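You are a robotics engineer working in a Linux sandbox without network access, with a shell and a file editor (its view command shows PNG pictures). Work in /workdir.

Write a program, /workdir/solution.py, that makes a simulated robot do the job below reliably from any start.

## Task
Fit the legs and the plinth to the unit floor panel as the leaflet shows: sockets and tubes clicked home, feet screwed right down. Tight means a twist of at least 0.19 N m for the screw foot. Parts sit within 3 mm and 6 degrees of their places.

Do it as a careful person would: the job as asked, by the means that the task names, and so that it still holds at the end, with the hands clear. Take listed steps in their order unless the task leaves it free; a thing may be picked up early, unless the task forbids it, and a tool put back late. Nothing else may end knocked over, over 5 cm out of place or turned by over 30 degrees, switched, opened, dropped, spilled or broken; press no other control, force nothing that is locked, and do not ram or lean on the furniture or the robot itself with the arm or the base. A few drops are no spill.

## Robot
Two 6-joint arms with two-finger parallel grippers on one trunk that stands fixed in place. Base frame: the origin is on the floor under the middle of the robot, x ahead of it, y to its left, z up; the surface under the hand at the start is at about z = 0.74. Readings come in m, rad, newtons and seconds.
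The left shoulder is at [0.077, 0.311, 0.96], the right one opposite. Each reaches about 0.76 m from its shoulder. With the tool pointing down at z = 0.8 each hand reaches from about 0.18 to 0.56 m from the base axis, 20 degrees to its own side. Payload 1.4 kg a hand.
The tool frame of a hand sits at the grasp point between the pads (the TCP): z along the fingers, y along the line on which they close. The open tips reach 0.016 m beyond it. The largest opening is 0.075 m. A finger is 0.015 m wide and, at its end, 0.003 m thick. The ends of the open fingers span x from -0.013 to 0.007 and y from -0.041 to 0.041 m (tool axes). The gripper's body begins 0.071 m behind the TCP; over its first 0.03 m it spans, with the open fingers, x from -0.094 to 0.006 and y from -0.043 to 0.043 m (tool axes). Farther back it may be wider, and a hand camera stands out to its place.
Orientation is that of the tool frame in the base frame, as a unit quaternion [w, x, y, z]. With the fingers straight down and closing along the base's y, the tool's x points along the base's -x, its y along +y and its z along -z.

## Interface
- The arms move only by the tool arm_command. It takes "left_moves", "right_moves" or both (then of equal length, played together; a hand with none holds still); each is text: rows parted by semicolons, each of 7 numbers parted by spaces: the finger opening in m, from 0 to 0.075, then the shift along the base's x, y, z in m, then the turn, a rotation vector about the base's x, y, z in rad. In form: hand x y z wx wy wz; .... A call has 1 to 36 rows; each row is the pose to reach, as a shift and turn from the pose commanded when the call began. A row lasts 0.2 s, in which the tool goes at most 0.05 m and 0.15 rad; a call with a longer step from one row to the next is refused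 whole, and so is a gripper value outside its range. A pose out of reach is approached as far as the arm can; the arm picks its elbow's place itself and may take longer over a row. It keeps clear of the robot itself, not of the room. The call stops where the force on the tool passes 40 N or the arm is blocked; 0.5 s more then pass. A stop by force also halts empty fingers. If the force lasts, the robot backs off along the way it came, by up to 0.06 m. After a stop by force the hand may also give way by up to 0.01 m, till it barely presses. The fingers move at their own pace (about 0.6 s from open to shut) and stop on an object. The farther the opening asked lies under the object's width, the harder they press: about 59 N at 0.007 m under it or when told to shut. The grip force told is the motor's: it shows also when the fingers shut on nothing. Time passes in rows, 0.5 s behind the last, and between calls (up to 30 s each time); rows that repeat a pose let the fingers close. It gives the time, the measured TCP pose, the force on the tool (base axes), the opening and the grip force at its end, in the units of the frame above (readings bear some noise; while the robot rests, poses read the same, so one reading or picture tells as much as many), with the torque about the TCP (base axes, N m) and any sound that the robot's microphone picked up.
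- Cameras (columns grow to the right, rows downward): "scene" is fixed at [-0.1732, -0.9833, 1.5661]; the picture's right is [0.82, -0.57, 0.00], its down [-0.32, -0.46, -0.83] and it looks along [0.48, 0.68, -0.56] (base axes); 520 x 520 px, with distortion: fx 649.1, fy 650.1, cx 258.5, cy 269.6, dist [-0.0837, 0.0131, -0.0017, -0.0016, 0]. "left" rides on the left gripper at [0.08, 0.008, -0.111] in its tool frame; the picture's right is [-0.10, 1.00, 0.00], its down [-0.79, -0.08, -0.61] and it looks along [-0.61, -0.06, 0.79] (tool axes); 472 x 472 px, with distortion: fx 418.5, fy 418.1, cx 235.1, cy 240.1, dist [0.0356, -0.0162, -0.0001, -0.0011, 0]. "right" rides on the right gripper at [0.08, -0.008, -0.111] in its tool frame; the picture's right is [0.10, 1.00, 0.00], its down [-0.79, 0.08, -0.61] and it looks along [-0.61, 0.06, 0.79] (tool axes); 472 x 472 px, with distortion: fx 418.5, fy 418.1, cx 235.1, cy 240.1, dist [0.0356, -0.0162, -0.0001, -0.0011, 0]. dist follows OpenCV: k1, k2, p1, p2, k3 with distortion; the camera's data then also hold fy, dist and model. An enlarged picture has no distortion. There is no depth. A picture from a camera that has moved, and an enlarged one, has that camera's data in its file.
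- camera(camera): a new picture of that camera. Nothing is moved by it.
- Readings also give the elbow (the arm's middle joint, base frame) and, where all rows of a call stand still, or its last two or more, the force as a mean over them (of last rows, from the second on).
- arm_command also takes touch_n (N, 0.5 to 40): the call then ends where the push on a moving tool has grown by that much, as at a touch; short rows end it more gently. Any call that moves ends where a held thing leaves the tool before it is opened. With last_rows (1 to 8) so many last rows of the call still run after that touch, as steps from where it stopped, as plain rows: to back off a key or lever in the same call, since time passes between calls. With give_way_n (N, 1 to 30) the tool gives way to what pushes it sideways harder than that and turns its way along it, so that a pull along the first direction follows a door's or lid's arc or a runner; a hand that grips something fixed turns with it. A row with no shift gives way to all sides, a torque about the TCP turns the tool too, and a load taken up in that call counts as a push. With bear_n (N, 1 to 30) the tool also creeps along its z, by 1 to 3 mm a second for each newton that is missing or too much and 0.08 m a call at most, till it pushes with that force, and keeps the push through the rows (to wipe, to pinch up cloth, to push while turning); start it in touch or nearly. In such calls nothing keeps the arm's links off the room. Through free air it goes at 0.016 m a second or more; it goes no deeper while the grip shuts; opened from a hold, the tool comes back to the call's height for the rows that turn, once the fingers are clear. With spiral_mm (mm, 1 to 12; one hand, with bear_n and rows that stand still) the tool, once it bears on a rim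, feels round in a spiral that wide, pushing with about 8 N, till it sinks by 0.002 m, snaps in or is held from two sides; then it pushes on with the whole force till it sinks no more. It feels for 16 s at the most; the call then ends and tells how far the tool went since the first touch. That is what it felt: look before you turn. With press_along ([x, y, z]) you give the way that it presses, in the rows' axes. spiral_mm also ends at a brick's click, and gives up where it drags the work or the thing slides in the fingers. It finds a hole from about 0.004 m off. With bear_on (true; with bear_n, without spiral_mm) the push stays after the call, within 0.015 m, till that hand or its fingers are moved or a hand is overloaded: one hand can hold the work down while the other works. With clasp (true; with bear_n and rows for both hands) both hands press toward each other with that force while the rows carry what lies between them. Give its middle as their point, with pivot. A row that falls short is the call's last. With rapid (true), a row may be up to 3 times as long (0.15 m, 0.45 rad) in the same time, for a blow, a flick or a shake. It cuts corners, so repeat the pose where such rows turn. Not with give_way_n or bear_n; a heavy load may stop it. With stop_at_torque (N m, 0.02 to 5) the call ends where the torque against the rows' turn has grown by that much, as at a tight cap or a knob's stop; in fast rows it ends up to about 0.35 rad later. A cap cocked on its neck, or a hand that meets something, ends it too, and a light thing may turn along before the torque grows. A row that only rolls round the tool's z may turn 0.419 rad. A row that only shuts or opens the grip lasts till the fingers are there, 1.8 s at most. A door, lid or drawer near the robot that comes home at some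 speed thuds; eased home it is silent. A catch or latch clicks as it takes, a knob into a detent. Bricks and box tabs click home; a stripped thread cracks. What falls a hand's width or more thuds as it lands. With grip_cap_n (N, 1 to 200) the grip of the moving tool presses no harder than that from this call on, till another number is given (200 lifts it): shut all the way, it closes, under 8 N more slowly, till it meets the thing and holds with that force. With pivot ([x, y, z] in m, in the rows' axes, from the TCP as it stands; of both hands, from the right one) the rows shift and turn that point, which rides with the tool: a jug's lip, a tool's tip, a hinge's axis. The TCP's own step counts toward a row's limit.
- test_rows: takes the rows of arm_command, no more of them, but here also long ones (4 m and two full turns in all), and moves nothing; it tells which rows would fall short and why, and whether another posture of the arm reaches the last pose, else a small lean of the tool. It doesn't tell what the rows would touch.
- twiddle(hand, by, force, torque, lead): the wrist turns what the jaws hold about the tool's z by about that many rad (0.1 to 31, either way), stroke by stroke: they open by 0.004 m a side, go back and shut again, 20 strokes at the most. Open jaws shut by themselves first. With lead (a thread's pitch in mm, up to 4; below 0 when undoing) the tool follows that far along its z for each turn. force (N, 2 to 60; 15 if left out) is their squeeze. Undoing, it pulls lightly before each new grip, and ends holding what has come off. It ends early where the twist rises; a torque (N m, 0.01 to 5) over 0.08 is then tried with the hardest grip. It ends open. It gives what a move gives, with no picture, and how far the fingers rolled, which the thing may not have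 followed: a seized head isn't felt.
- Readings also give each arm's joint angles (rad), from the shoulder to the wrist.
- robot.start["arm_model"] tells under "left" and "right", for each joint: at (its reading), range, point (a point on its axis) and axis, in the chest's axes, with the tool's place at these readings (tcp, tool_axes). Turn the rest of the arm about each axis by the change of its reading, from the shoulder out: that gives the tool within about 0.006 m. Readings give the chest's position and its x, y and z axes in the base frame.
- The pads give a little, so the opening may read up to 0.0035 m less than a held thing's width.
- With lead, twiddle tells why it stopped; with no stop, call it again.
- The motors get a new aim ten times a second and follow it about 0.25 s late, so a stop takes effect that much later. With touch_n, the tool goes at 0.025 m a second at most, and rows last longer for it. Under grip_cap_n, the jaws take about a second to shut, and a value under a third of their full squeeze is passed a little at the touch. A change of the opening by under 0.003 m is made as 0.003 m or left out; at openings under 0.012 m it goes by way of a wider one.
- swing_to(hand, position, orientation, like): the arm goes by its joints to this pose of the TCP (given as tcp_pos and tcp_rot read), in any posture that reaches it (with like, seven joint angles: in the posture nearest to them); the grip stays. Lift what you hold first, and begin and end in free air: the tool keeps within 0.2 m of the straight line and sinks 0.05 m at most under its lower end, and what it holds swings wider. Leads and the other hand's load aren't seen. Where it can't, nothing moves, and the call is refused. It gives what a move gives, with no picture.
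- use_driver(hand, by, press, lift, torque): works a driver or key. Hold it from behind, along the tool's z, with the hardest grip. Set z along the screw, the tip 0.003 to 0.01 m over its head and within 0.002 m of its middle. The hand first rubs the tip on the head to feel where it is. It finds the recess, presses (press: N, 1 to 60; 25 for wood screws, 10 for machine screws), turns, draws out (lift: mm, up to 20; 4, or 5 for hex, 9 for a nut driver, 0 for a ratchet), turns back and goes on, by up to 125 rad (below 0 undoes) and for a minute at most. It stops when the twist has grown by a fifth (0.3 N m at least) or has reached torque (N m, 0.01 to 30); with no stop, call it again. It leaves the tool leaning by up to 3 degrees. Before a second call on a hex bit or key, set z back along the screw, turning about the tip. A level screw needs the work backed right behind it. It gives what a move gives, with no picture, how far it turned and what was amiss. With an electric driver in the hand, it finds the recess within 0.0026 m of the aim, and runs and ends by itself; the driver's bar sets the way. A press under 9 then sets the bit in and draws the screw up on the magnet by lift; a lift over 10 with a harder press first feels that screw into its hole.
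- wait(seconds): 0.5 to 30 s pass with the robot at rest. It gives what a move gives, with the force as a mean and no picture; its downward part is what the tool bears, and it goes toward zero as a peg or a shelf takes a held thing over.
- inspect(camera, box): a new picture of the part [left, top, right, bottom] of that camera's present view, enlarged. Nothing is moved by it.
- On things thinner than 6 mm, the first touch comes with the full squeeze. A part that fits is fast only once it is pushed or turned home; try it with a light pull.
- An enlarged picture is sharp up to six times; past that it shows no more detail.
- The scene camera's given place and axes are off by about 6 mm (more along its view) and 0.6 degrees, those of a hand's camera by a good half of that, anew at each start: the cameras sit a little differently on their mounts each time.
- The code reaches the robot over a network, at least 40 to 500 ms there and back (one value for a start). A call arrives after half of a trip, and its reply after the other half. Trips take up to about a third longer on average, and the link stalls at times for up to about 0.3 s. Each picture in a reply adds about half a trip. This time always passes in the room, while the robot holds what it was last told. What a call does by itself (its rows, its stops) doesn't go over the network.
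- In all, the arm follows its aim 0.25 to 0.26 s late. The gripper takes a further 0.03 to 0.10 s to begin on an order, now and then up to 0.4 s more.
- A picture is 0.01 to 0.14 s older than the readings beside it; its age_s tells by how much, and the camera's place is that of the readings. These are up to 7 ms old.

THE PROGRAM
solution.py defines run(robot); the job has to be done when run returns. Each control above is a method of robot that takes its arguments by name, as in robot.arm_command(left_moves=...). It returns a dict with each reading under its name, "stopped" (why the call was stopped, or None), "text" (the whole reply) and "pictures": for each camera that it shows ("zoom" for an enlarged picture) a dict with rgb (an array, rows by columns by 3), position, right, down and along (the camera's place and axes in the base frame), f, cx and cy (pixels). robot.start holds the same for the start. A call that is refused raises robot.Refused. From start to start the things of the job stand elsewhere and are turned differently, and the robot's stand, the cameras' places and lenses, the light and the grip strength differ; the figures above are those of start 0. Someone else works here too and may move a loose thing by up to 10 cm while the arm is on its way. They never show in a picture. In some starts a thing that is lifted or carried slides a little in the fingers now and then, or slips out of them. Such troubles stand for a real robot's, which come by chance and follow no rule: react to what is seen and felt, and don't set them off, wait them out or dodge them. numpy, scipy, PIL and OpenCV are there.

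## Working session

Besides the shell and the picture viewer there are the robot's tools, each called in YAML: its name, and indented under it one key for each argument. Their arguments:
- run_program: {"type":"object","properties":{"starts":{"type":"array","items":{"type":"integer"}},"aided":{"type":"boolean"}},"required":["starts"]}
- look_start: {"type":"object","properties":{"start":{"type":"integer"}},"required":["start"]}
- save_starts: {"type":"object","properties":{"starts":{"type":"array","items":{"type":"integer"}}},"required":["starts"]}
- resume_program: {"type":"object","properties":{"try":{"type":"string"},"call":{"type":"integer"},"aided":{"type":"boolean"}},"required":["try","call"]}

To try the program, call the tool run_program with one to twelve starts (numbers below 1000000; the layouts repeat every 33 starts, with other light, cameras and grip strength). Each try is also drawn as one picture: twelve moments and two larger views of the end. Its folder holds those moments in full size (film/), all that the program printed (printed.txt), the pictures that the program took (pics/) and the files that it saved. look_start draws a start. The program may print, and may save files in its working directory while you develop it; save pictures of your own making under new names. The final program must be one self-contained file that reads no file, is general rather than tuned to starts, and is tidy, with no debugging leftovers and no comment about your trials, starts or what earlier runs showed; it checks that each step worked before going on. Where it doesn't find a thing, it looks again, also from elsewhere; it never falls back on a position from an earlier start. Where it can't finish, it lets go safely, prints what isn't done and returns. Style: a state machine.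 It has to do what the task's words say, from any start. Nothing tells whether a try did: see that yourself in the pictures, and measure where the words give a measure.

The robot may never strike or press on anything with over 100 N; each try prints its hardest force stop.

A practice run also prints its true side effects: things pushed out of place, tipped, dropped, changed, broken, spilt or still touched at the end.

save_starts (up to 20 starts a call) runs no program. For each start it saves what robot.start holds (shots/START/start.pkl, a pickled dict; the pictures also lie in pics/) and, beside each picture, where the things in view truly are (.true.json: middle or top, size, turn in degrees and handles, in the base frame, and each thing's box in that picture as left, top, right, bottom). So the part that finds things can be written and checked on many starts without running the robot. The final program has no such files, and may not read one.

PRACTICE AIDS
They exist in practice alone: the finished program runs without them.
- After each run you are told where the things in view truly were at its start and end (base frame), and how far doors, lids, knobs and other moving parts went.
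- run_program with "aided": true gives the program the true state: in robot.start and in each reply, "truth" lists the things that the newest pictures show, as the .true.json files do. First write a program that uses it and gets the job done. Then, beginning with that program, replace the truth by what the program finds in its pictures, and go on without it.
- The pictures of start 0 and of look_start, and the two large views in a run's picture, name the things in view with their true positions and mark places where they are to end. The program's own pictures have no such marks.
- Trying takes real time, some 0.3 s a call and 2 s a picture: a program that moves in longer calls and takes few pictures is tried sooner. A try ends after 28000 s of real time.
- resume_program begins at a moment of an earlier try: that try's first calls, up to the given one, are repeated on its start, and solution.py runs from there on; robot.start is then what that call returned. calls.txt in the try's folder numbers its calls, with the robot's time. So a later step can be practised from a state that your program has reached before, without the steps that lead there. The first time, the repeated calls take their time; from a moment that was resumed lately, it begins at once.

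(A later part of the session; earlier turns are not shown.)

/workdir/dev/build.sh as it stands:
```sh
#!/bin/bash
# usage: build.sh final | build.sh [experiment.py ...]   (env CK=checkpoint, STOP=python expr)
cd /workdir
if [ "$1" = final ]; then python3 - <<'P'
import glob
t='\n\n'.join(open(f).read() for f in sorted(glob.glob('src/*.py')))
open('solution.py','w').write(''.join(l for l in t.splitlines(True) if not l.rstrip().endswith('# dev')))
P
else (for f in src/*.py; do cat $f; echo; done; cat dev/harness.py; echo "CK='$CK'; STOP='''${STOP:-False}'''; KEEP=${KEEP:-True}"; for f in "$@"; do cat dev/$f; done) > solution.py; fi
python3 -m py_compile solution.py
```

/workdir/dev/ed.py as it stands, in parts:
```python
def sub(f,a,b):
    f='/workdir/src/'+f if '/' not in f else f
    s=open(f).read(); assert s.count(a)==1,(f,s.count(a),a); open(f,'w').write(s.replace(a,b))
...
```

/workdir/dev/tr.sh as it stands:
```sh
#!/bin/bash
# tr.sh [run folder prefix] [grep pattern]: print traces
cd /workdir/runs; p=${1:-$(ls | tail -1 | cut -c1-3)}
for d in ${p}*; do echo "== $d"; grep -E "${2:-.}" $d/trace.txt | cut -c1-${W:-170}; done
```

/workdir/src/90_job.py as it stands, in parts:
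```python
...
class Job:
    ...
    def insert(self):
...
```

```bash
cd /workdir && cat src/80_plinth.py && cat dev/pl.sh
```

```text
# ---------------------------------------------------------------- hanging the plinth

PINS = np.array([(-0.105, -0.0095, 0.0263), (0.105, -0.0095, 0.0263)])
PIN_DEPTH = 0.0137
PLINTH_WEIGHT = 3.5
PINCH = 12
PLINTH_SKIN = np.column_stack(grid(np.linspace(-0.15, 0.15, 31), (0, 0.016), (0.003, 0.03, 0.06, 0.12)))
EYE = np.array([(0, 0.037, 0.016)])
LEG = Kind("leg", "black", SOCKET.pieces[1:] + [Drum(16, 40, 116), Drum(27.2, 115.3, 128.8, foot=(0.2, 0.2), crown=(7, 1.6))])


def sight_plinth(rig, view, start, pivot):
    """The Fit of the plinth from among starts around a pose."""
    shifts = np.column_stack(grid((0, -0.01, 0.01), (0, -0.004, 0.004, -0.008, 0.008), (0, -0.005, 0.005)))
    others = [leg for leg in rig.fitted() if norm(leg.middle - origin(view.pose)) < norm(pivot - origin(view.pose)) + 0.2]
    fits = [Fit([view], PLINTH, start @ shift(*by), [0.004] * 3 + [0.015] * 3, (8, 5, 3, 2), others, pivot) for by in shifts]
    fit = max(fits, key=lambda fit: fit.matched - (norm(between(start, fit.pose)[:3]) / 0.004) ** 2)
    say("  board", view.arm.name, (between(start, fit.pose) * 1e3).round(0), fit.matched, round(fit.share, 2))  # dev
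    keep("board" + view.arm.name[0], view, [Thing(PLINTH, fit.pose)])  # dev
    return fit


def sight_leg(rig, views, hole):
    """The Fit of the leg at that hole."""
    base, clip = rig.seat(SOCKET, hole), rig.fitted(CLIP, hole)[0]
    others = [part for part in rig.fitted() if part.seat[1] != hole and part.seat[1] > 1] + [clip]
    leg = best_fit(views, LEG, base, [0.003, 0.003, 0.002, 0.008, 0.008, 0], others, place(clip.pose, EYE)[0])
    say("  leg", hole, (between(base, leg.pose) * 1e3).round(1), leg.matched, round(leg.share, 2))  # dev
    keep(f"leg{hole}", views[0], [Thing(LEG, leg.pose)])  # dev
    return leg


def peer_at_clip(rig, hole):
    """A close picture of the clip at that hole."""
    around = np.column_stack(grid((-0.012, 0.012), (0.03, 0.042), (0.005, 0.02, 0.035)))
    return rig.peer(place(rig.seat(CLIP, hole), np.vstack([around, [(0, 0, 0.115), (0, -0.035, -0.02)]])), (0.2, 0.3))


def sight_clip(rig, hole):
    """Takes the turn of the clip at that hole from a close look."""
    view, clip = peer_at_clip(rig, hole), rig.fitted(CLIP, hole)[0]
    views = [view, rig.look(view.arm, clip.middle, 0.11)]
    leg = sight_leg(rig, views, hole)
    if leg.share < 0.35:
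        raise Setback("the legs are not where they were")
    ring = leg.pose @ inverse(rig.seat(SOCKET, hole)) @ clip.pose
    fits = [Fit(views[1:], CLIP, ring @ spin("z", turn * DEG), [0.0005] * 3 + [0, 0, 0.05], (10, 6, 3, 2),
                rig.fitted(TUBE) + rig.fitted(FOOT), origin(ring)) for turn in (0, -6, 6, -12, 12, -20, 20, -30, 30)]
    turned = max(fits, key=lambda fit: fit.matched + 4 * (fit is fits[0]))
    if turned.share > 0.25:
        clip.pose = clip.pose @ spin("z", heading(inverse(ring) @ turned.pose))
    say("  clip", hole, round(heading(inverse(rig.seat(CLIP, hole)) @ clip.pose) / DEG, 1), round(turned.share, 2), [fit.matched for fit in fits])  # dev
    keep(f"clip{hole}", views[1], [Thing(CLIP, turned.pose)])  # dev
    verdict(rig, view.arm, clip)  # dev


def look_at_plinth(rig, plinth):
    """Takes the plinth's pose from a wide view."""
    points = place(plinth.pose, np.column_stack(grid(np.linspace(-0.16, 0.16, 7), (-0.02,), (0.01, 0.06, 0.13))))
    relocate(rig, rig.peer(points, (0.3, 0.42), axis_of(plinth.pose, "y")), plinth)


def peer_at_end(rig, hole):
    """A close picture of the leg at that hole, with the plinth's face and end behind it."""
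    points = np.array([(0.15, -0.003, z) for z in (0.01, 0.05, 0.09, 0.12)] + [(0.13, -0.003, 0.003), (0.12, -0.003, 0.12),
                      (0.105, -0.0465, 0.135), (0.105, -0.08, 0.005), (0.135, -0.0465, 0.005)]) * (2 * hole - 1, 1, 1)
    return rig.peer(place(rig.seat(PLINTH, 0), points), (0.22, 0.34), axis_of(rig.panel.pose, "y"))


def pin_miss(rig, view, hole, plinth):
    """How far the pin at that hole is off its place, along the panel's axes, if the plinth stands on the panel."""
    leg = sight_leg(rig, [view], hole)
    seat = leg.pose @ shift(*-HOLES[hole]) @ PLINTH_SEAT
    start = seat @ shift(*place(inverse(rig.seat(PLINTH, 0)), origin(plinth.pose)[None])[0] * (1, 1, 0))
    board = best_fit([view], PLINTH, start, [0.002, 0.002, 0, 0.006, 0.006, 0.006], rig.fitted(), place(start, PINS)[hole])
    miss = (place(inverse(seat) @ board.pose, PINS) - PINS)[hole]
    say("  pin", hole, view.arm.name, (miss * 1e3).round(1), (between(seat, board.pose)[3:] / DEG).round(1), board.matched, round(board.share, 2))  # dev
    keep(f"pin{hole}", view, [Thing(PLINTH, board.pose)])  # dev
    verdict(rig, view.arm, Thing(PLINTH, rig.seat(PLINTH, 0)))  # dev
    if min(leg.share, board.share) < 0.35:
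        raise Setback("the plinth is not at its seat", plinth.middle)
    plinth.pose = rig.seat(PLINTH, 0) @ shift(*miss)
    return miss


def grips_at_end(side):
    """Grips on one end of the plinth, by styles and skews, with their widths and drawbacks. Askew, a hand reaches farther."""
    heights, tilts = (column[:, None] for column in grid([0.07, 0.08, 0.09, 0.105, 0.118], np.arange(40, 90, 4) * DEG))
    skews = np.arange(0, 56, 5) * DEG + 0 * tilts
    overlap = 0.021 - 0.007 * skews
    bite = (overlap + 0.016 * np.sin(skews)) / np.cos(skews)
    poses = (shift(side * (0.15 - bite / 2), 0.008, heights) @ spin("z", np.pi / 2 + side * (np.pi / 2 - skews))
             @ shift(overlap / 2) @ pointing(0, tilts) @ shift(0.011, 0, -0.0165))
    return poses, 0.016 * np.cos(skews) + bite * np.sin(skews), 2.5 * skews ** 2 + 30 * np.maximum(heights - 0.105, 0)


def grips_on_top(places=(0,), drawback=2):
    places, turns, tilts = (column[:, None] for column in grid(places, [0, np.pi], np.arange(-20, 61, 5) * DEG))
    poses = shift(places, 0.008, 0.104) @ pointing(turns, tilts) @ shift(*-PAD)
    return poses, np.full(tilts.shape, 0.016), drawback + tilts ** 2 / 2


def blindness(arm, grips):
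    """The share of the nearest pin and leg that lies outside the picture of a hand with these grips."""
    points = np.array([(0.105, -0.0095, z) for z in (0.015, 0.03, 0.05)] + [(0.105, y, 0.05) for y in (-0.03, -0.05, -0.07)])
    seen = place(inverse(grips @ arm.mount), points * (-arm.side, 1, 1))
    return np.mean(np.any(np.abs(seen[..., :2]) > 0.54 * seen[..., 2:], -1), -1)


def easiest_hold(arm, family, start, way, end, things):
    """The cost of the easiest grip of a family, that grip at each pose of the way, and its width at the start.

    Where one skew does not suit both the start and the end, the hand swivels on the plinth as it goes.
    """
    poses, spans, drawbacks = family
    taking, leaving = (drawbacks + effort(arm, pose @ poses, 0.0, things + [Thing(PLINTH, pose)], spans + 0.014, 0, 0.6)
                       for pose in (start, end))
    swivels = np.abs(np.subtract.outer(*[np.arange(poses.shape[1])] * 2))
    costs = taking[:, :, None] + (leaving + 2 * blindness(arm, poses) * swivels.any())[:, None] + 0.3 * swivels + (swivels > 0)
    for best in np.argsort(costs, None)[:min(np.isfinite(costs).sum(), 200)]:
        style, first, last = np.unravel_index(best, costs.shape)
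        grips = blend(poses[style, first], poses[style, last], np.linspace(0, 1, len(way)))
        joints, room = arm.solve(way @ grips)
        if room.min() > 0.02 and clearance(arm, joints, things, spans[style, first]).min() > 0.002:
            return costs.flat[best], grips, spans[style, first]
    return np.inf, None, None


def plinth_room(poses, things):
    """How far the plinth keeps from the things at each pose."""
    return room_around(place(poses, np.vstack([PLINTH_SKIN, BRACKETS.corners[::4]])), 0, things)


def plinth_way(start, end, things):
    """Poses that lead from over one pose of the plinth to over another, as low as the things allow."""
    for height in (TABLE + 0.055, TABLE + 0.17):
        first, last = (moved(pose, (height - pose[2, 3]) * UP) for pose in (start, end))
        way = np.concatenate([first[None], glide(first, last, 0.02)])
        if plinth_room(way, [thing for thing in things if thing.kind is FOOT]).min() > 0.003:
            break
    return way


class Carry:
    """The easiest way for one of the teams of hands to bring the plinth from one pose to another, and the doing of it.

    grips: each hand's pose on the plinth. trim: by how much the hands are told to go beyond, so that they get there.
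    """

    def __init__(self, rig, start, end, final=False, teams=None):
        self.rig, self.goal, self.final, self.trim = rig, end, final, np.zeros(6)
        things = [thing for thing in rig.things if thing.kind is not PLINTH]
        self.way = end[None] if teams else plinth_way(start, end @ shift(y=0.012 * final), things)
        right, left = rig.arms
        options = [{arm: easiest_hold(arm, family, start, self.way, end, things) for arm, family in team.items()} for team in
                   teams or ({right: grips_at_end(1), left: grips_at_end(-1)}, {right: grips_on_top()}, {left: grips_on_top()})]
        costs = [sum(hold[0] for hold in option.values()) for option in options]
        self.cost, self.holds = min(costs), options[np.argmin(costs)]
        self.plinth, self.grips = None, {}

    @property
    def pose(self):
        """Where the hands have the plinth."""
        marks = 0.03 * np.vstack([np.eye(3), -np.eye(3)])
        own, now = (place(np.array(tools), marks).reshape(-1, 3)
                    for tools in (list(self.grips.values()), [arm.tool for arm in self.grips]))
        pose = shift(*now.mean(0))
        pose[:3, :3] = Rotation.align_vectors(now - now.mean(0), own - own.mean(0))[0].as_matrix()
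        return pose @ shift(*-own.mean(0))

    def know(self, pose):
        self.plinth.pose = pose
        self.grips = {arm: inverse(pose) @ arm.tool for arm in self.holds}

    def go(self, *poses, step=0.012, bearing=PLINTH_WEIGHT, shove=0.0, grips=None):
        """Takes the plinth straight from pose to pose, bearing so much of its weight, shoving it lengthwise and
        swivelling to other grips. Two hands that sit askew press toward each other, so that it is not squeezed out."""
        path = np.vstack([glide(start, end, step) for start, end in zip((self.pose,) + poses, poses)])
        path = np.array([twisted(pose, self.trim, origin(pose)) for pose in path])
        before, self.grips = self.grips, grips or self.grips
        clasp = PINCH * max(max(abs(grip[0, 1]) for grip in self.grips.values()) - 0.35, 0) * (len(self.grips) > 1)
        for arm, grip in self.grips.items():
            lengthwise = (shove - clasp * np.sign(grip[0, 3])) * axis_of(path[-1], "x")
            arm.push = np.r_[bearing / len(self.grips) * UP + lengthwise, 0, 0, 0]
        shares = np.linspace(0, 1, len(path) + 1)[1:]
        self.rig.move({arm: arm.solve(path @ blend(before[arm], grip, shares))[0] for arm, grip in self.grips.items()})
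        self.plinth.pose = self.pose

    def settle(self, pose, within=0.0012):
        """Takes the plinth to the pose and nudges it until it is there."""
        self.go(pose, step=0.006)
        for _ in range(3):
            say("  settle", (between(pose, self.pose) * 1e3).round(1), [round(arm.width, 4) for arm in self.grips])  # dev
            if norm(place(pose, PINS) - place(self.pose, PINS)).max() < within:
                break
            self.trim = np.clip(self.trim + 0.7 * between(self.pose, pose), *np.outer((-1, 1), [0.03] * 3 + [0.1] * 3))
            self.go(pose)

    def grasp(self, plinth, squeeze):
        rig, self.plinth, tools = self.rig, plinth, {}
        for arm in rig.arms:
            rig.park(arm)
        for arm, (_, grips, width) in self.holds.items():
            arm.opening, tool = width + 0.022, plinth.pose @ grips[0]
            rig.travel(arm, arm.solve(way_out(tool, 0)[1])[0], alone=False)
            view = rig.look(arm)
            fit = sight_plinth(rig, view, plinth.pose, origin(tool))
            if fit.share < 0.4:
                raise Setback("the plinth is not where it was", plinth.middle)
            tools[arm] = moved(tool, origin(fit.pose @ grips[0]) - origin(tool))
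        for arm, tool in tools.items():
            rig.slide(arm, way_out(tool, 0)[1], tool, step=0.008)
            arm.push = np.zeros(6)
            rig.settle(arm, tool, 0.002)
        rig.set_jaws(dict.fromkeys(tools, 0.0), grip_cap_n=squeeze)
        say("  shut", [(round(arm.width, 4), round(float(self.holds[arm][2]), 4), (between(tools[arm], arm.tool) * 1e3).round(0)) for arm in tools])  # dev
        self.know(plinth.pose)
        if any(not max(0.012, self.holds[arm][2] - 0.012) < arm.width < self.holds[arm][2] + 0.01 for arm in tools):
            self.let_go()
            raise Setback("the plinth was missed", plinth.middle)
        for arm in tools:
            arm.load, arm.held_width = Thing(PLINTH, inverse(self.grips[arm])), 0.016

    def take(self, plinth):
        start = plinth.pose
        self.grasp(plinth, PINCH if len(self.holds) > 1 else 200)
        self.go(start)
        self.go(moved(start, 0.015 * UP), self.way[0], step=0.006)
        for k, pose in enumerate(self.way[1:]):
            self.go(pose, step=0.008, grips={arm: grips[k + 1] @ inverse(grips[k]) @ self.grips[arm]
                                             for arm, (_, grips, _) in self.holds.items()})
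            say("  carried", [round(arm.width, 4) for arm in self.grips], (between(pose, self.pose) * 1e3).round(0))  # dev
            if len(self.holds) > 1: verdict(self.rig, self.rig.arms[0], Thing(PLINTH, self.pose))  # dev

    def let_go(self):
        for arm in self.grips:
            arm.load, arm.push = None, np.zeros(6)
        self.rig.move({arm: arm.joints for arm in self.grips})
        self.rig.set_jaws({arm: min(max(arm.width, 0.016) + 0.016, OPEN) for arm in self.grips}, grip_cap_n=200)
        for arm in self.grips:
            arm.push = None
            self.rig.slide(arm, way_out(arm.tool, 0)[1], step=0.008)

    def look(self):
        """Takes from a picture of each pin how the hands have the plinth. Returns the holes, views and Fits that showed it."""
        rig, start, seen = self.rig, self.pose, []
        for hole in (0, 1):
            view = rig.look(rig.arms[1 - hole]) if len(self.grips) > 1 else peer_at_clip(rig, hole)
            board = sight_plinth(rig, view, start, place(start, PINS)[hole])
            seen += [(hole, view, board)] * (board.share > 0.4)
        if not seen:
            raise Setback("the plinth has shifted in the fingers", self.plinth.middle)
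        self.know(blend(seen[0][2].pose, seen[-1][2].pose, [0.5])[0])
        return seen

    def lower(self, rest):
        self.settle(moved(rest, (self.pose[2, 3] - rest[2, 3]) * UP), 0.003)
        self.settle(moved(rest, 0.008 * UP), 0.002)
        self.go(moved(rest, -0.003 * UP), step=0.004, bearing=0)
        self.plinth.pose = moved(rest, (origin(self.pose) - origin(rest)) * (1, 1, 0))
        self.let_go()

    def set_down(self):
        if len(self.grips) > 1:
            self.look()
        self.lower(self.goal)

    def sight(self):
        """Looks at both pins and legs. Returns the mouths of the eyes, as the hands' readings have them."""
        rig, seen = self.rig, self.look()
        eyes = np.array([place(rig.fitted(CLIP, hole)[0].pose, EYE)[0] for hole in (0, 1)])
        slopes = self.goal[:3, :3] @ np.eye(5)[[(0, 1, 2), (0, 3, 4)],]
        normal, pull = np.eye(5) / 0.005 ** 2, np.zeros(5)
        for hole, view, board in seen:
            leg, ray = sight_leg(rig, [view], hole), unit(eyes[hole] - origin(view.pose))
            if leg.share > 0.35:
                miss = (place(leg.pose @ inverse(rig.seat(SOCKET, hole)), eyes) - eyes
                        - place(board.pose, PINS) + place(self.pose, PINS))[hole]
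                weight = slopes[hole].T @ inverse(board.doubt + leg.doubt + np.eye(3) * 0.0004 ** 2 + np.outer(ray, ray) * 0.002 ** 2)
                normal, pull = normal + weight @ slopes[hole], pull + weight @ miss
        say("  eyes", (np.linalg.solve(normal, pull) * 1e3).round(1), (np.sqrt(np.diag(inverse(normal))) * 1e3).round(1), "pins off", (((place(self.pose, PINS) - eyes - slopes @ np.linalg.solve(normal, pull)) @ self.goal[:3, :3]) * 1e3).round(1).tolist())  # dev
        verdict(rig, seen[0][1].arm, Thing(PLINTH, rig.seat(PLINTH, 0)))  # dev
        return eyes + slopes @ np.linalg.solve(normal, pull)

    def over(self, points, offsets):
        """The upright pose that has the pins at the points, each off by so much along the panel's axes."""
        first, second = points + np.array(offsets) @ self.goal[:3, :3].T
        along = unit(second - first)
        return (shift(*(first + second) / 2) @ spin("z", np.arctan2(along[1], along[0])) @ spin("y", -np.arcsin(along[2]))
                @ shift(*-PINS.mean(0)))

    def hang(self):
        """Dabs each pin on its eye until it sinks in, then stands the plinth on the panel."""
        self.settle(moved(self.goal @ shift(y=0.012), (PIN_DEPTH + HOVER + 0.005) * UP), 0.003)
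        eyes, offsets = self.sight(), np.zeros((2, 3))
        sunk, searches = np.zeros(2, bool), [Search(0.0018, 0.002) for _ in PINS]
        for attempt in range(16):
            lead, apart = int(sunk[0]), (eyes[1] - eyes[0]) @ self.goal[:3, 0] - norm(PINS[1] - PINS[0])
            offsets[lead, :2] = searches[lead].best()
            offsets[1 - lead, 0] = offsets[lead, 0] + apart * (2 * lead - 1)
            offsets[:, 2] = np.where(sunk, -0.008, 0.007)
            if attempt % 4 == 0 and not sunk.any():
                self.settle(self.over(eyes, offsets + (0, 0.003, 0)), 0.003)
                eyes = self.sight()
            self.settle(self.over(eyes, offsets))
            offsets[:, 2] = -0.011
            self.go(self.over(eyes, offsets), step=0.004, bearing=PLINTH_WEIGHT / 2)
            misses = (place(self.pose, PINS) - eyes) @ self.goal[:3, :3]
            sunk = misses[:, 2] < -0.0055
            say("  peck", lead, (searches[lead].best() * 1e3).round(1), (misses * 1e3).round(1).tolist(), sunk)  # dev
            offsets[:, :2] = misses[:, :2]
            if sunk.all():
                offsets[:, 2] = -PIN_DEPTH - 0.003
                self.go(self.over(eyes, offsets), step=0.004, bearing=0)
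                self.plinth.pose = self.goal
                return self.let_go()
            if not sunk[lead]:
                searches[lead].missed(misses[lead, :2])
            offsets[:, 2] = np.where(sunk, -0.008, 0.007)
            self.go(self.over(eyes, offsets), step=0.005)
        self.go(self.over(eyes, [(0, 0, HOVER)] * 2), step=0.005)
        raise Setback("the plinth's pins did not go in")


def plan_carry(rig, plinth):
    """The first Carry toward the plinth's seat: straight there, or to a rest between the legs for a new grip."""
    seat = rig.seat(PLINTH, 0)
    direct = Carry(rig, plinth.pose, seat, True)
    ways = [(direct.cost, direct)]
    x, y, turns = grid((-0.03, 0.03), (-0.05, 0, 0.05), np.arange(-120, -59, 15) * DEG)
    rests = rig.panel.pose @ shift(x, y) @ spin("z", turns)
    for rest in rests[plinth_room(moved(rests, 0.005 * UP), rig.fitted()) > 0.007] if direct.cost == np.inf else ():
        first = Carry(rig, plinth.pose, rest)
        if first.cost < np.inf:
            ways.append((first.cost + Carry(rig, rest, seat, True).cost, first))
    cost, carry = min(ways, key=lambda way: way[0])
    if cost == np.inf:
        raise Setback("the plinth cannot be brought to its seat")
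    return carry


def set_straight(rig, plinth):
    """Slides the hung plinth lengthwise with one hand, while the other watches an end."""
    families = (grips_on_top((-0.05, 0, 0.05), 0), grips_at_end(1), grips_at_end(-1))
    carry = Carry(rig, plinth.pose, plinth.pose, teams=[{arm: grips} for arm in rig.arms for grips in families])
    if carry.cost == np.inf:
        raise Setback("the plinth cannot be reached")
    holder, = carry.holds
    say("  STRAIGHT", describe(carry))  # dev
    carry.grasp(plinth, PINCH)
    try:
        hole = int(np.argmax(norm(place(plinth.pose, PINS) - (origin(holder.tool) + holder.base) / 2)))
        view, target = peer_at_end(rig, hole), carry.pose
        for _ in range(10):
            aside = pin_miss(rig, view, hole, plinth)[0]
            if abs(aside) < 0.0008:
                break
            target = target @ shift(-np.clip(0.7 * aside, -0.003, 0.003))
            carry.go(target, step=0.001, bearing=0, shove=-np.sign(aside))
            view = rig.look(view.arm)
    finally:
        carry.let_go()
#!/bin/bash
CK='035_start8/ck_0813_choose.pkl 035_start19/ck_1039_choose.pkl 035_start15/ck_0825_choose.pkl 035_start31/ck_1065_choose.pkl 035_start3/ck_0999_choose.pkl 035_start12/ck_0888_choose.pkl 035_start26/ck_0767_choose.pkl' STOP="${STOP:-sum(job.setbacks.values()) > 1}" /workdir/dev/build.sh "$@"
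```

```bash
cd /workdir && W=150 dev/tr.sh 036 | tail -50; wc -c src/*
```

```text
[1072 2470s]   clip 1 -0.9000 0.6900 [74, 68, 73, 71, 14, 18, 14, 13, 13]
[1073 2470s]   TRUE plinth clip [-0.2 -0.3  0. ] yaw -2 tilt 0 panel [0.547, -0.106] -92.0000
[1075 2478s]   relocate plinth [ 0. -3. -1. -6. -5. -9.] 143 0.9200
[1075 2478s] CARRY right x0.13 h0.100 t72 m55>30 blind0.3 | left x-0.14 h0.100 t72 m35>35 blind0.5 cost 12.4 z0.80 final
[1078 2488s]   board right [ 1.  4. -0. -4. 15. -1.] 74 0.7600
[1080 2495s]   board left [-8.  6.  4.  2. 14. 11.] 121 0.7100
[1086 2513s]   shut [(0.0479, 0.0483, array([-0.,  1.,  3., -4., -7., 13.])), (0.0319, 0.0312, array([ 1., -0., -2.,  0., -3.,  1.]))]
[1089 2520s]   carried [0.0439, 0.0303] [ -4.  -7.  -4. -46.  12.  27.]
[1090 2520s]   TRUE short navy plinth [-2.7 -0.5  1. ] yaw 9 tilt 3 panel [0.547, -0.106] -92.0000
[1091 2523s]   carried [0.0391, 0.0301] [ -4. -10.  -4. -63.  12.  25.]
[1092 2523s]   TRUE short navy plinth [-3.9 -2.2  0.2] yaw 8 tilt 3 panel [0.547, -0.106] -92.0000
[1093 2526s]   carried [0.0352, 0.0301] [ -5. -10.  -4. -65.  13.  26.]
[1094 2526s]   TRUE short navy plinth [-4.6 -2.5 -0.3] yaw 6 tilt 3 panel [0.547, -0.106] -92.0000
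[1095 2528s]   carried [0.0319, 0.03] [ -5.  -7.  -6. -52.  16.  24.]
[1096 2528s]   TRUE short navy plinth [-5.7 -3.1  1.1] yaw 5 tilt 3 panel [0.547, -0.106] -92.0000
[1097 2532s]   carried [0.0298, 0.0298] [ -5.  -7.  -5. -38.  21.  26.]
[1098 2532s]   TRUE short navy plinth [-6.1 -2.9  1.3] yaw 4 tilt 2 panel [0.547, -0.106] -92.0000
[1099 2535s]   carried [0.0274, 0.0295] [ -2.  -6.  -2. -30.   4.  23.]
[1100 2535s]   TRUE short navy plinth [-6.1 -3.7  1.2] yaw 3 tilt 1 panel [0.547, -0.106] -92.0000
[1101 2538s]   settle [ -1.4  -1.9   5.1 -37.1  -7.4  21.5] [0.0268, 0.0295]
[1102 2540s]   settle [-2.6 -2.6 -4.3 -1.4  7.   4.7] [0.0266, 0.0298]
[1103 2541s]   settle [-1.3 -0.1 -3.5 -0.9  9.1 -1.3] [0.0264, 0.0301]
[1105 2543s]   board left [-6. 10.  1. 12. 14. 22.] 138 0.7300
[1105 2543s] Traceback (most recent call last):
  File "solution.py", line 2472, in dev_run
    try: body(SPY)
         ~~~~^^^^^
  File "solution.py", line 2510, in job_body
    job_loop(job, robot)
    ~~~~~~~~^^^^^^^^^^^^
  File "solution.py", line 2515, in job_loop
    job.advance()
    ~~~~~~~~~~~^^
  File "solution.py", line 2240, in advance
    self.state = getattr(self, self.state)()
                 ~~~~~~~~~~~~~~~~~~~~~~~~~^^
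  File "solution.py", line 2365, in hang_plinth
    self.carry.hang()
    ~~~~~~~~~~~~~~~^^
  File "solution.py", line 2154, in hang
    eyes, offsets = self.sight(), np.zeros((2, 3))
                    ~~~~~~~~~~^^
  File "solution.py", line 2129, in sight
    rig, seen = self.rig, self.look()
                          ~~~~~~~~~^^
  File "solution.py", line 2109, in look
    seen += [(hole, view, board)] * (board.share > 0.4)
            ~~~~~~~~~~~~~~~~~~~~~~^~~~~~~~~~~~~~~~~~~~~
TypeError: can't multiply sequence by non-int of type 'numpy.bool'
[1105 2543s] cpu 5.9988
   575 src/00_head.py
  2610 src/10_geometry.py
  9303 src/20_arm.py
  5122 src/30_things.py
 17086 src/40_vision.py
 10437 src/45_finding.py
  7158 src/50_planner.py
  9742 src/55_grips.py
 10468 src/60_rig.py
  4489 src/65_calibration.py
  5803 src/70_handling.py
 11048 src/72_fitting.py
  4947 src/75_screwing.py
 20688 src/80_plinth.py
  9432 src/90_job.py
128908 total
```

```bash
cd /workdir && python3 - <<'E'
import sys; sys.path.insert(0,'dev')
from ed import sub
sub('src/80_plinth.py','''            seen += [(hole, view, board)] * (board.share > 0.4)
''','''            if board.share > 0.4:
                seen.append((hole, view, board))
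''')
E
dev/pl.sh && cat src/90_job.py
```

```text
# ---------------------------------------------------------------- the job

STEPS = [(kind, hole) for kind, count in ((SOCKET, 4), (TUBE, 4), (CLIP, 2), (FOOT, 4), (PLINTH, 1)) for hole in range(count)]
MOST_PLANS, MOST_SETBACKS = 14, 7


class Job:
    """A state machine: each state is a method that returns the name of the next."""

    def __init__(self, robot):
        self.rig = Rig(robot)
        self.state, self.step = "calibrate", STEPS[0]
        self.move = self.dragging = self.carry = self.doubtful = None
        self.views, self.plans, self.setbacks = [], dict.fromkeys(STEPS, 0), dict.fromkeys(STEPS, 0)

    def advance(self):
        try:
            self.state = getattr(self, self.state)()
        except (Setback, self.rig.robot.Refused) as setback:
            print(f"{self.state}: {setback}")
            say("SETBACK", self.state, setback)  # dev
            if getattr(setback, "where", None) is not None:
                self.doubtful = setback.where
            self.setbacks[self.step] += 1
            self.state = "recover" if self.setbacks[self.step] < MOST_SETBACKS else "report" if self.state == "finish" else "finish"

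    def undone(self):
        return [step for step in STEPS if not any(part.home for part in self.rig.fitted(*step))]

    def calibrate(self):
        rig, unseen = self.rig, [Thing(UNSEEN, shift()), Thing(UNSEEN_WALL, shift())]
        rig.things, self.views = rig.things[:1] + unseen, []
        for arm in rig.arms:
            arm.opening = 0.012
            views = rig.sweep(arm)
            rig.balance(arm.name, views)
            self.views += views
        table = Map(0.005, TABLE + 0.018)
        panel = moved(table.match(table.wood(self.views), PANEL.pieces[0].half[:2], np.arange(0, 180, 4) * DEG)[1], table.height * UP)
        points = origin(panel) + np.column_stack(grid((-0.03, 0.02), (-0.05, 0, 0.05), [0]))
        for arm in rig.arms[::-1]:
            self.views += rig.tour(arm, varied(viewpoints(arm, points, (0.26, 0.42), rig.things, 3000, margin=0.012), 12))
        panel, errors = calibrate(rig.arms, self.views, panel)
        say("calibrated", origin(panel).round(3), round(heading(panel) / DEG), len(errors), np.percentile(errors, [50, 90]).round(1))  # dev
        rig.panel = Thing(PANEL, panel)
        rig.things = rig.obstacles(*unseen) + [rig.panel, Thing(ROOM, shift(*origin(rig.panel.pose)[:2], TABLE))]
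        self.table = (origin(rig.panel.pose)[:2] + (0.07, 0), (0.27, 0.64))
        return "survey"

    def survey(self):
        rig, unseen = self.rig, Thing(UNSEEN, shift())
        area = self.table if self.doubtful is None else (self.doubtful[:2], (0.17, 0.17))
        spots = Map(0.04, TABLE + 0.018, area[0], np.array(area[1]) - 0.02).points.reshape(-1, 3)
        rig.things.append(unseen)
        try:
            views = self.views + rig.cover(spots, self.views, 4, rig.arms)
        finally:
            rig.things.remove(unseen)
        former = [thing for thing in rig.things if thing.kind.tone not in (None, "wood") and not thing.seat
                  and np.all(np.abs(thing.middle[:2] - area[0]) < np.array(area[1]) - 0.04)]
        rig.things = rig.obstacles(*former) + (find_boards(views, area, rig.panel.pose) if self.views else [])
        wanted = {kind: sum(step[0] is kind for step in STEPS) - sum(thing.kind is kind for thing in rig.things) for kind, _ in STEPS}
        found = find_things(views, area, rig.things, wanted, former, self.doubtful)
        for tube in (thing for thing in found if thing.kind is TUBE):
            tell_ends(tube, views, [thing for thing in found if thing is not tube])
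        say("survey", len(views), sum(wanted.values()) - len(found), "missing", [(thing.kind.name, round(lean_of(thing.pose) / DEG)) for thing in found])  # dev
        if KEEP and sum(wanted.values()) > len(found): dump((views, area, rig.things, wanted, found), f"survey_{SPY.n:04d}.pkl")  # dev
        rig.things += found
        self.views, self.doubtful = [], None
        return "choose"

    def choose(self):
        rig = self.rig
        if not self.undone():
            return "finish"
        self.step = kind, hole = self.undone()[0]
        self.plans[self.step] += 1
        if self.plans[self.step] > MOST_PLANS:
            return "finish"
        if rig.fitted(kind, hole):
            return "screw"
        if not rig.loose(kind):
            raise Setback(f"no {kind.name} is in sight")
        if kind is PLINTH:
            return "take_plinth"
        task = (rig.arms, rig.loose(kind), rig.seat(kind, hole), rig.panel.pose, rig.things)
        self.move = plan_move(*task, "source")
        self.dragging = None if self.move or kind is not TUBE else plan_drag(rig.arms, rig.loose(kind), rig.things)
        if self.dragging:
            return "drag"
        self.move = self.move or plan_move(*task, "cramped source")
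        if not self.move:
            raise Setback(f"no {kind.name} can be brought to its seat")
        say("MOVE", kind.name, hole, self.move.arm.name, self.move.part.middle.round(2), round(lean_of(self.move.part.pose) / DEG), "tilt", round(lean_of(self.move.part.pose @ self.move.grip @ spin("x", np.pi)) / DEG), "final" if self.move.final else ("rest", origin(self.move.goal).round(2), round(lean_of(self.move.goal) / DEG)), round(self.move.cost, 1))  # dev
        return "take"

    def drag(self):
        say("DRAG", self.dragging[0].name, origin(self.dragging[1]).round(3), origin(self.dragging[2]).round(3))  # dev
        drag(self.rig, *self.dragging)
        self.doubtful = origin(self.dragging[-1])
        return "survey"

    def take(self):
        if not take(self.rig, self.move):
            return "choose"
        return "insert" if self.move.final else "set_down"

    def set_down(self):
        set_down(self.rig, self.move.arm, None if self.move.final else self.move.goal)
        return "choose"

    def insert(self):
        rig, arm, (kind, hole) = self.rig, self.move.arm, self.step
        tool = best_tool(rig, arm, rig.seat(kind, hole), SEATS[kind][1] + HOVER, FUSSY)
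        if tool is None:
            return "set_down"
        say("  fitting tilt", round(lean_of(tool @ spin("x", np.pi)) / DEG))  # dev
        fitting = Fitting(rig, arm, hole, tool)
        fitting.feel_in()
        fitting.send_home()
        return "choose"

    def screw(self):
        arm = screw_down(self.rig, self.rig.fitted(*self.step)[0])
        self.rig.find_panel([arm])
        verdict(self.rig, arm, self.rig.fitted(*self.step)[0])  # dev
        return "choose"

    def take_plinth(self):
        plinth = self.rig.loose(PLINTH)[0]
        for hole in (0, 1):
            sight_clip(self.rig, hole)
        look_at_plinth(self.rig, plinth)
        self.carry = plan_carry(self.rig, plinth)
        say("CARRY", describe(self.carry))  # dev
        self.carry.take(plinth)
        if self.carry.final:
            return "hang_plinth"
        self.carry.set_down()
        return "choose"

    def hang_plinth(self):
        self.carry.hang()
        return "check_plinth"

    def check_plinth(self):
        rig, plinth = self.rig, self.carry.plinth
        for turn in range(5):
            misses = np.array([pin_miss(rig, peer_at_end(rig, hole), hole, plinth) for hole in (0, 1)])
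            eyes = np.array([place(inverse(rig.seat(*clip.seat)) @ clip.pose, EYE)[0] - EYE[0] for clip in rig.fitted(CLIP)])
            if norm(misses - eyes).max() > 0.007 or np.abs(misses[:, 1:]).max() > 0.004:
                raise Setback("the plinth's pins are not in the eyes", plinth.middle)
            if abs(misses[:, 0].mean()) < 0.0016 + 0.0002 * turn:
                plinth.seat, plinth.home = self.step, True
                return "choose"
            set_straight(rig, plinth)
        raise Setback("the plinth stays off its seat", plinth.middle)

    def recover(self):
        rig = self.rig
        if not rig.panel:
            return "calibrate"
        holders = [arm for arm in rig.arms if arm.load]
        again = self.setbacks[self.step] % 3 > 0
        if holders and holders[0].load.kind is PLINTH:
            if again and self.carry.final and len(holders) == len(self.carry.grips):
                return "hang_plinth"
            self.empty_hands()
            return "recover"
        for arm in rig.arms:
            rig.back_off(arm)
        rig.find_panel([arm for arm in rig.arms if not arm.load])
        if holders and again and self.move.final:
            return "insert"
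        self.empty_hands()
        return "choose" if holders else "survey"

    def empty_hands(self):
        for arm in self.rig.arms:
            if arm.load and arm.load.kind is PLINTH:
                self.carry.lower(self.carry.goal @ shift(0.02 * self.carry.final))
            elif arm.load:
                set_down(self.rig, arm)

    def finish(self):
        self.empty_hands()
        for arm in self.rig.arms:
            self.rig.back_off(arm)
        for arm in self.rig.arms:
            self.rig.park(arm)
        return "report"

    def report(self):
        names = [f"{kind.name} {hole + 1}" for kind, hole in self.undone()]
        print("not done: " + ", ".join(names) if names else "legs and plinth are fitted")
        say("END", names[:1], sum(self.setbacks.values()), "setbacks")  # dev
        return "done"


def run(robot):
    job = Job(robot)
    while job.state != "done":
        job.advance()
```

resume_program:
  try: "035_start31"
  call: 1065
  aided: true

```text
start 31: the program ran to its end; ended at 2653 s after 82 calls; force stops 0; side effects: none; picture: runs/037_start31/film.png
truly, at the start (base frame, m): unit floor panel middle [0.549, -0.106, 0.749], turned -90.0 degrees; plinth clip middle [0.389, 0.01, 0.748], turned 164.0 degrees; plinth clip middle [0.408, -0.586, 0.748], turned -81.0 degrees; short navy plinth middle [0.738, -0.044, 0.805], turned -84.0 degrees; leg socket middle [0.555, 0.328, 0.758], turned 135.0 degrees; leg tube middle [0.376, 0.139, 0.756], turned 84.0 degrees; screw foot middle [0.422, 0.331, 0.76], turned 54.0 degrees; leg socket middle [0.524, -0.313, 0.768], turned -97.0 degrees; leg tube middle [0.379, -0.302, 0.756], turned -14.0 degrees; screw foot middle [0.75, -0.411, 0.76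], turned -62.0 degrees; leg tube middle [0.395, 0.199, 0.79], turned -76.0 degrees; screw foot middle [0.698, 0.209, 0.76], turned -162.0 degrees; leg socket middle [0.513, -0.4, 0.768], turned -97.0 degrees; leg tube middle [0.389, -0.436, 0.756], turned -82.0 degrees; screw foot middle [0.372, -0.198, 0.76], turned 154.0 degrees; leg parts holder middle [0.562, -0.362, 0.751], turned -97.0 degrees
truly, at the end (base frame, m): unit floor panel middle [0.547, -0.106, 0.749], turned -92.0 degrees; plinth clip middle [0.603, -0.213, 0.79], turned -94.0 degrees; plinth clip middle [0.609, -0.005, 0.79], turned -98.0 degrees; short navy plinth middle [0.747, -0.041, 0.805], turned -77.0 degrees; leg socket middle [0.476, 0.002, 0.764], turned 97.0 degrees; leg tube middle [0.59, -0.213, 0.813], turned -161.0 degrees; screw foot middle [0.59, -0.213, 0.867], turned -3.0 degrees; leg socket middle [0.597, -0.003, 0.764], turned -71.0 degrees; leg tube middle [0.476, 0.002, 0.813], turned 161.0 degrees; screw foot middle [0.476, 0.002, 0.867], turned -58.0 degrees; leg socket middle [0.468, -0.208, 0.764], turned -33.0 degrees; leg tube middle [0.597, -0.003, 0.813], turned -99.0 degrees; screw foot middle [0.468, -0.208, 0.867], turned -163.0 degrees; leg socket middle [0.59, -0.213, 0.764], turned -80.0 degrees; leg tube middle [0.468, -0.208, 0.813], turned -177.0 degrees; screw foot middle [0.597, -0.003, 0.867], turned 161.0 degrees
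take_plinth: the plinth was missed
take_plinth: the plinth cannot be brought to its seat
```

```bash
cd /workdir; W=170 dev/tr.sh 037 | tail -50
```

```text
== 037_start31
[1068 2463s]   leg 0 [-0.7  2.7  1.9 14.6 -6.3 -0. ] 219 0.7800
[1068 2463s]   clip 0 -5.8000 0.8700 [94, 96, 37, 94, 36, 37, 35, 39, 38]
[1069 2463s]   TRUE plinth clip [ 0.7 -1.5  0. ] yaw -6 tilt 0 panel [0.547, -0.106] -92.0000
[1072 2470s]   leg 1 [ 0.1  3.3 -0.1 -2.  -5.8  0. ] 209 0.7400
[1072 2470s]   clip 1 -0.9000 0.6600 [71, 69, 72, 75, 12, 15, 13, 12, 12]
[1073 2470s]   TRUE plinth clip [-0.2 -0.3  0. ] yaw -2 tilt 0 panel [0.547, -0.106] -92.0000
[1075 2478s]   relocate plinth [-0. -2. -1. -5. -6. -7.] 145 0.9200
[1075 2478s] CARRY right x0.13 h0.100 t72 m55>30 blind0.3 | left x-0.14 h0.100 t72 m35>35 blind0.5 cost 12.3 z0.80 final
[1078 2489s]   board right [ 1.  4. -0. -5. 15. -1.] 69 0.7200
[1080 2495s]   board left [-7.  4.  4.  4. 11.  9.] 116 0.6500
[1087 2515s]   shut [(0.0, 0.0483, array([  1.,  -5.,  -0.,   1., -10.,  -6.])), (0.0278, 0.0312, array([ -1.,   8.,   0.,  -7.,   8., -25.]))]
[1091 2523s] SETBACK take_plinth the plinth was missed
[1100 2549s]   find_panel 3 [-0.1  0.3  0.   0.   0.  -0.1] 0.8300
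[1136 2626s]   former [('plinth', np.float64(0.27))]
[1136 2626s] survey 17 0 missing [('plinth', 0)]
[1139 2631s]   leg 0 [-4.1 -0.5  0.4 -3.4 -3.   0. ] 177 0.5900
[1139 2631s]   clip 0 -6.7000 0.4600 [47, 48, 44, 24, 23, 25, 27, 23, 23]
[1140 2631s]   TRUE plinth clip [ 0.5 -1.5  0. ] yaw -6 tilt 0 panel [0.547, -0.106] -92.0000
[1143 2638s]   leg 1 [-2.1  1.2  1.5 -3.2 -2.3  0. ] 199 0.6300
[1143 2638s]   clip 1 -0.3000 0.4300 [50, 53, 50, 23, 21, 21, 26, 22, 21]
[1144 2638s]   TRUE plinth clip [-0.1 -0.3  0. ] yaw -2 tilt 0 panel [0.547, -0.106] -92.0000
[1147 2652s]   relocate plinth [-1.  2.  0.  3.  1. 29.] 154 0.8700
[1147 2652s] SETBACK take_plinth the plinth cannot be brought to its seat
[1147 2652s] cpu 18.9468
```

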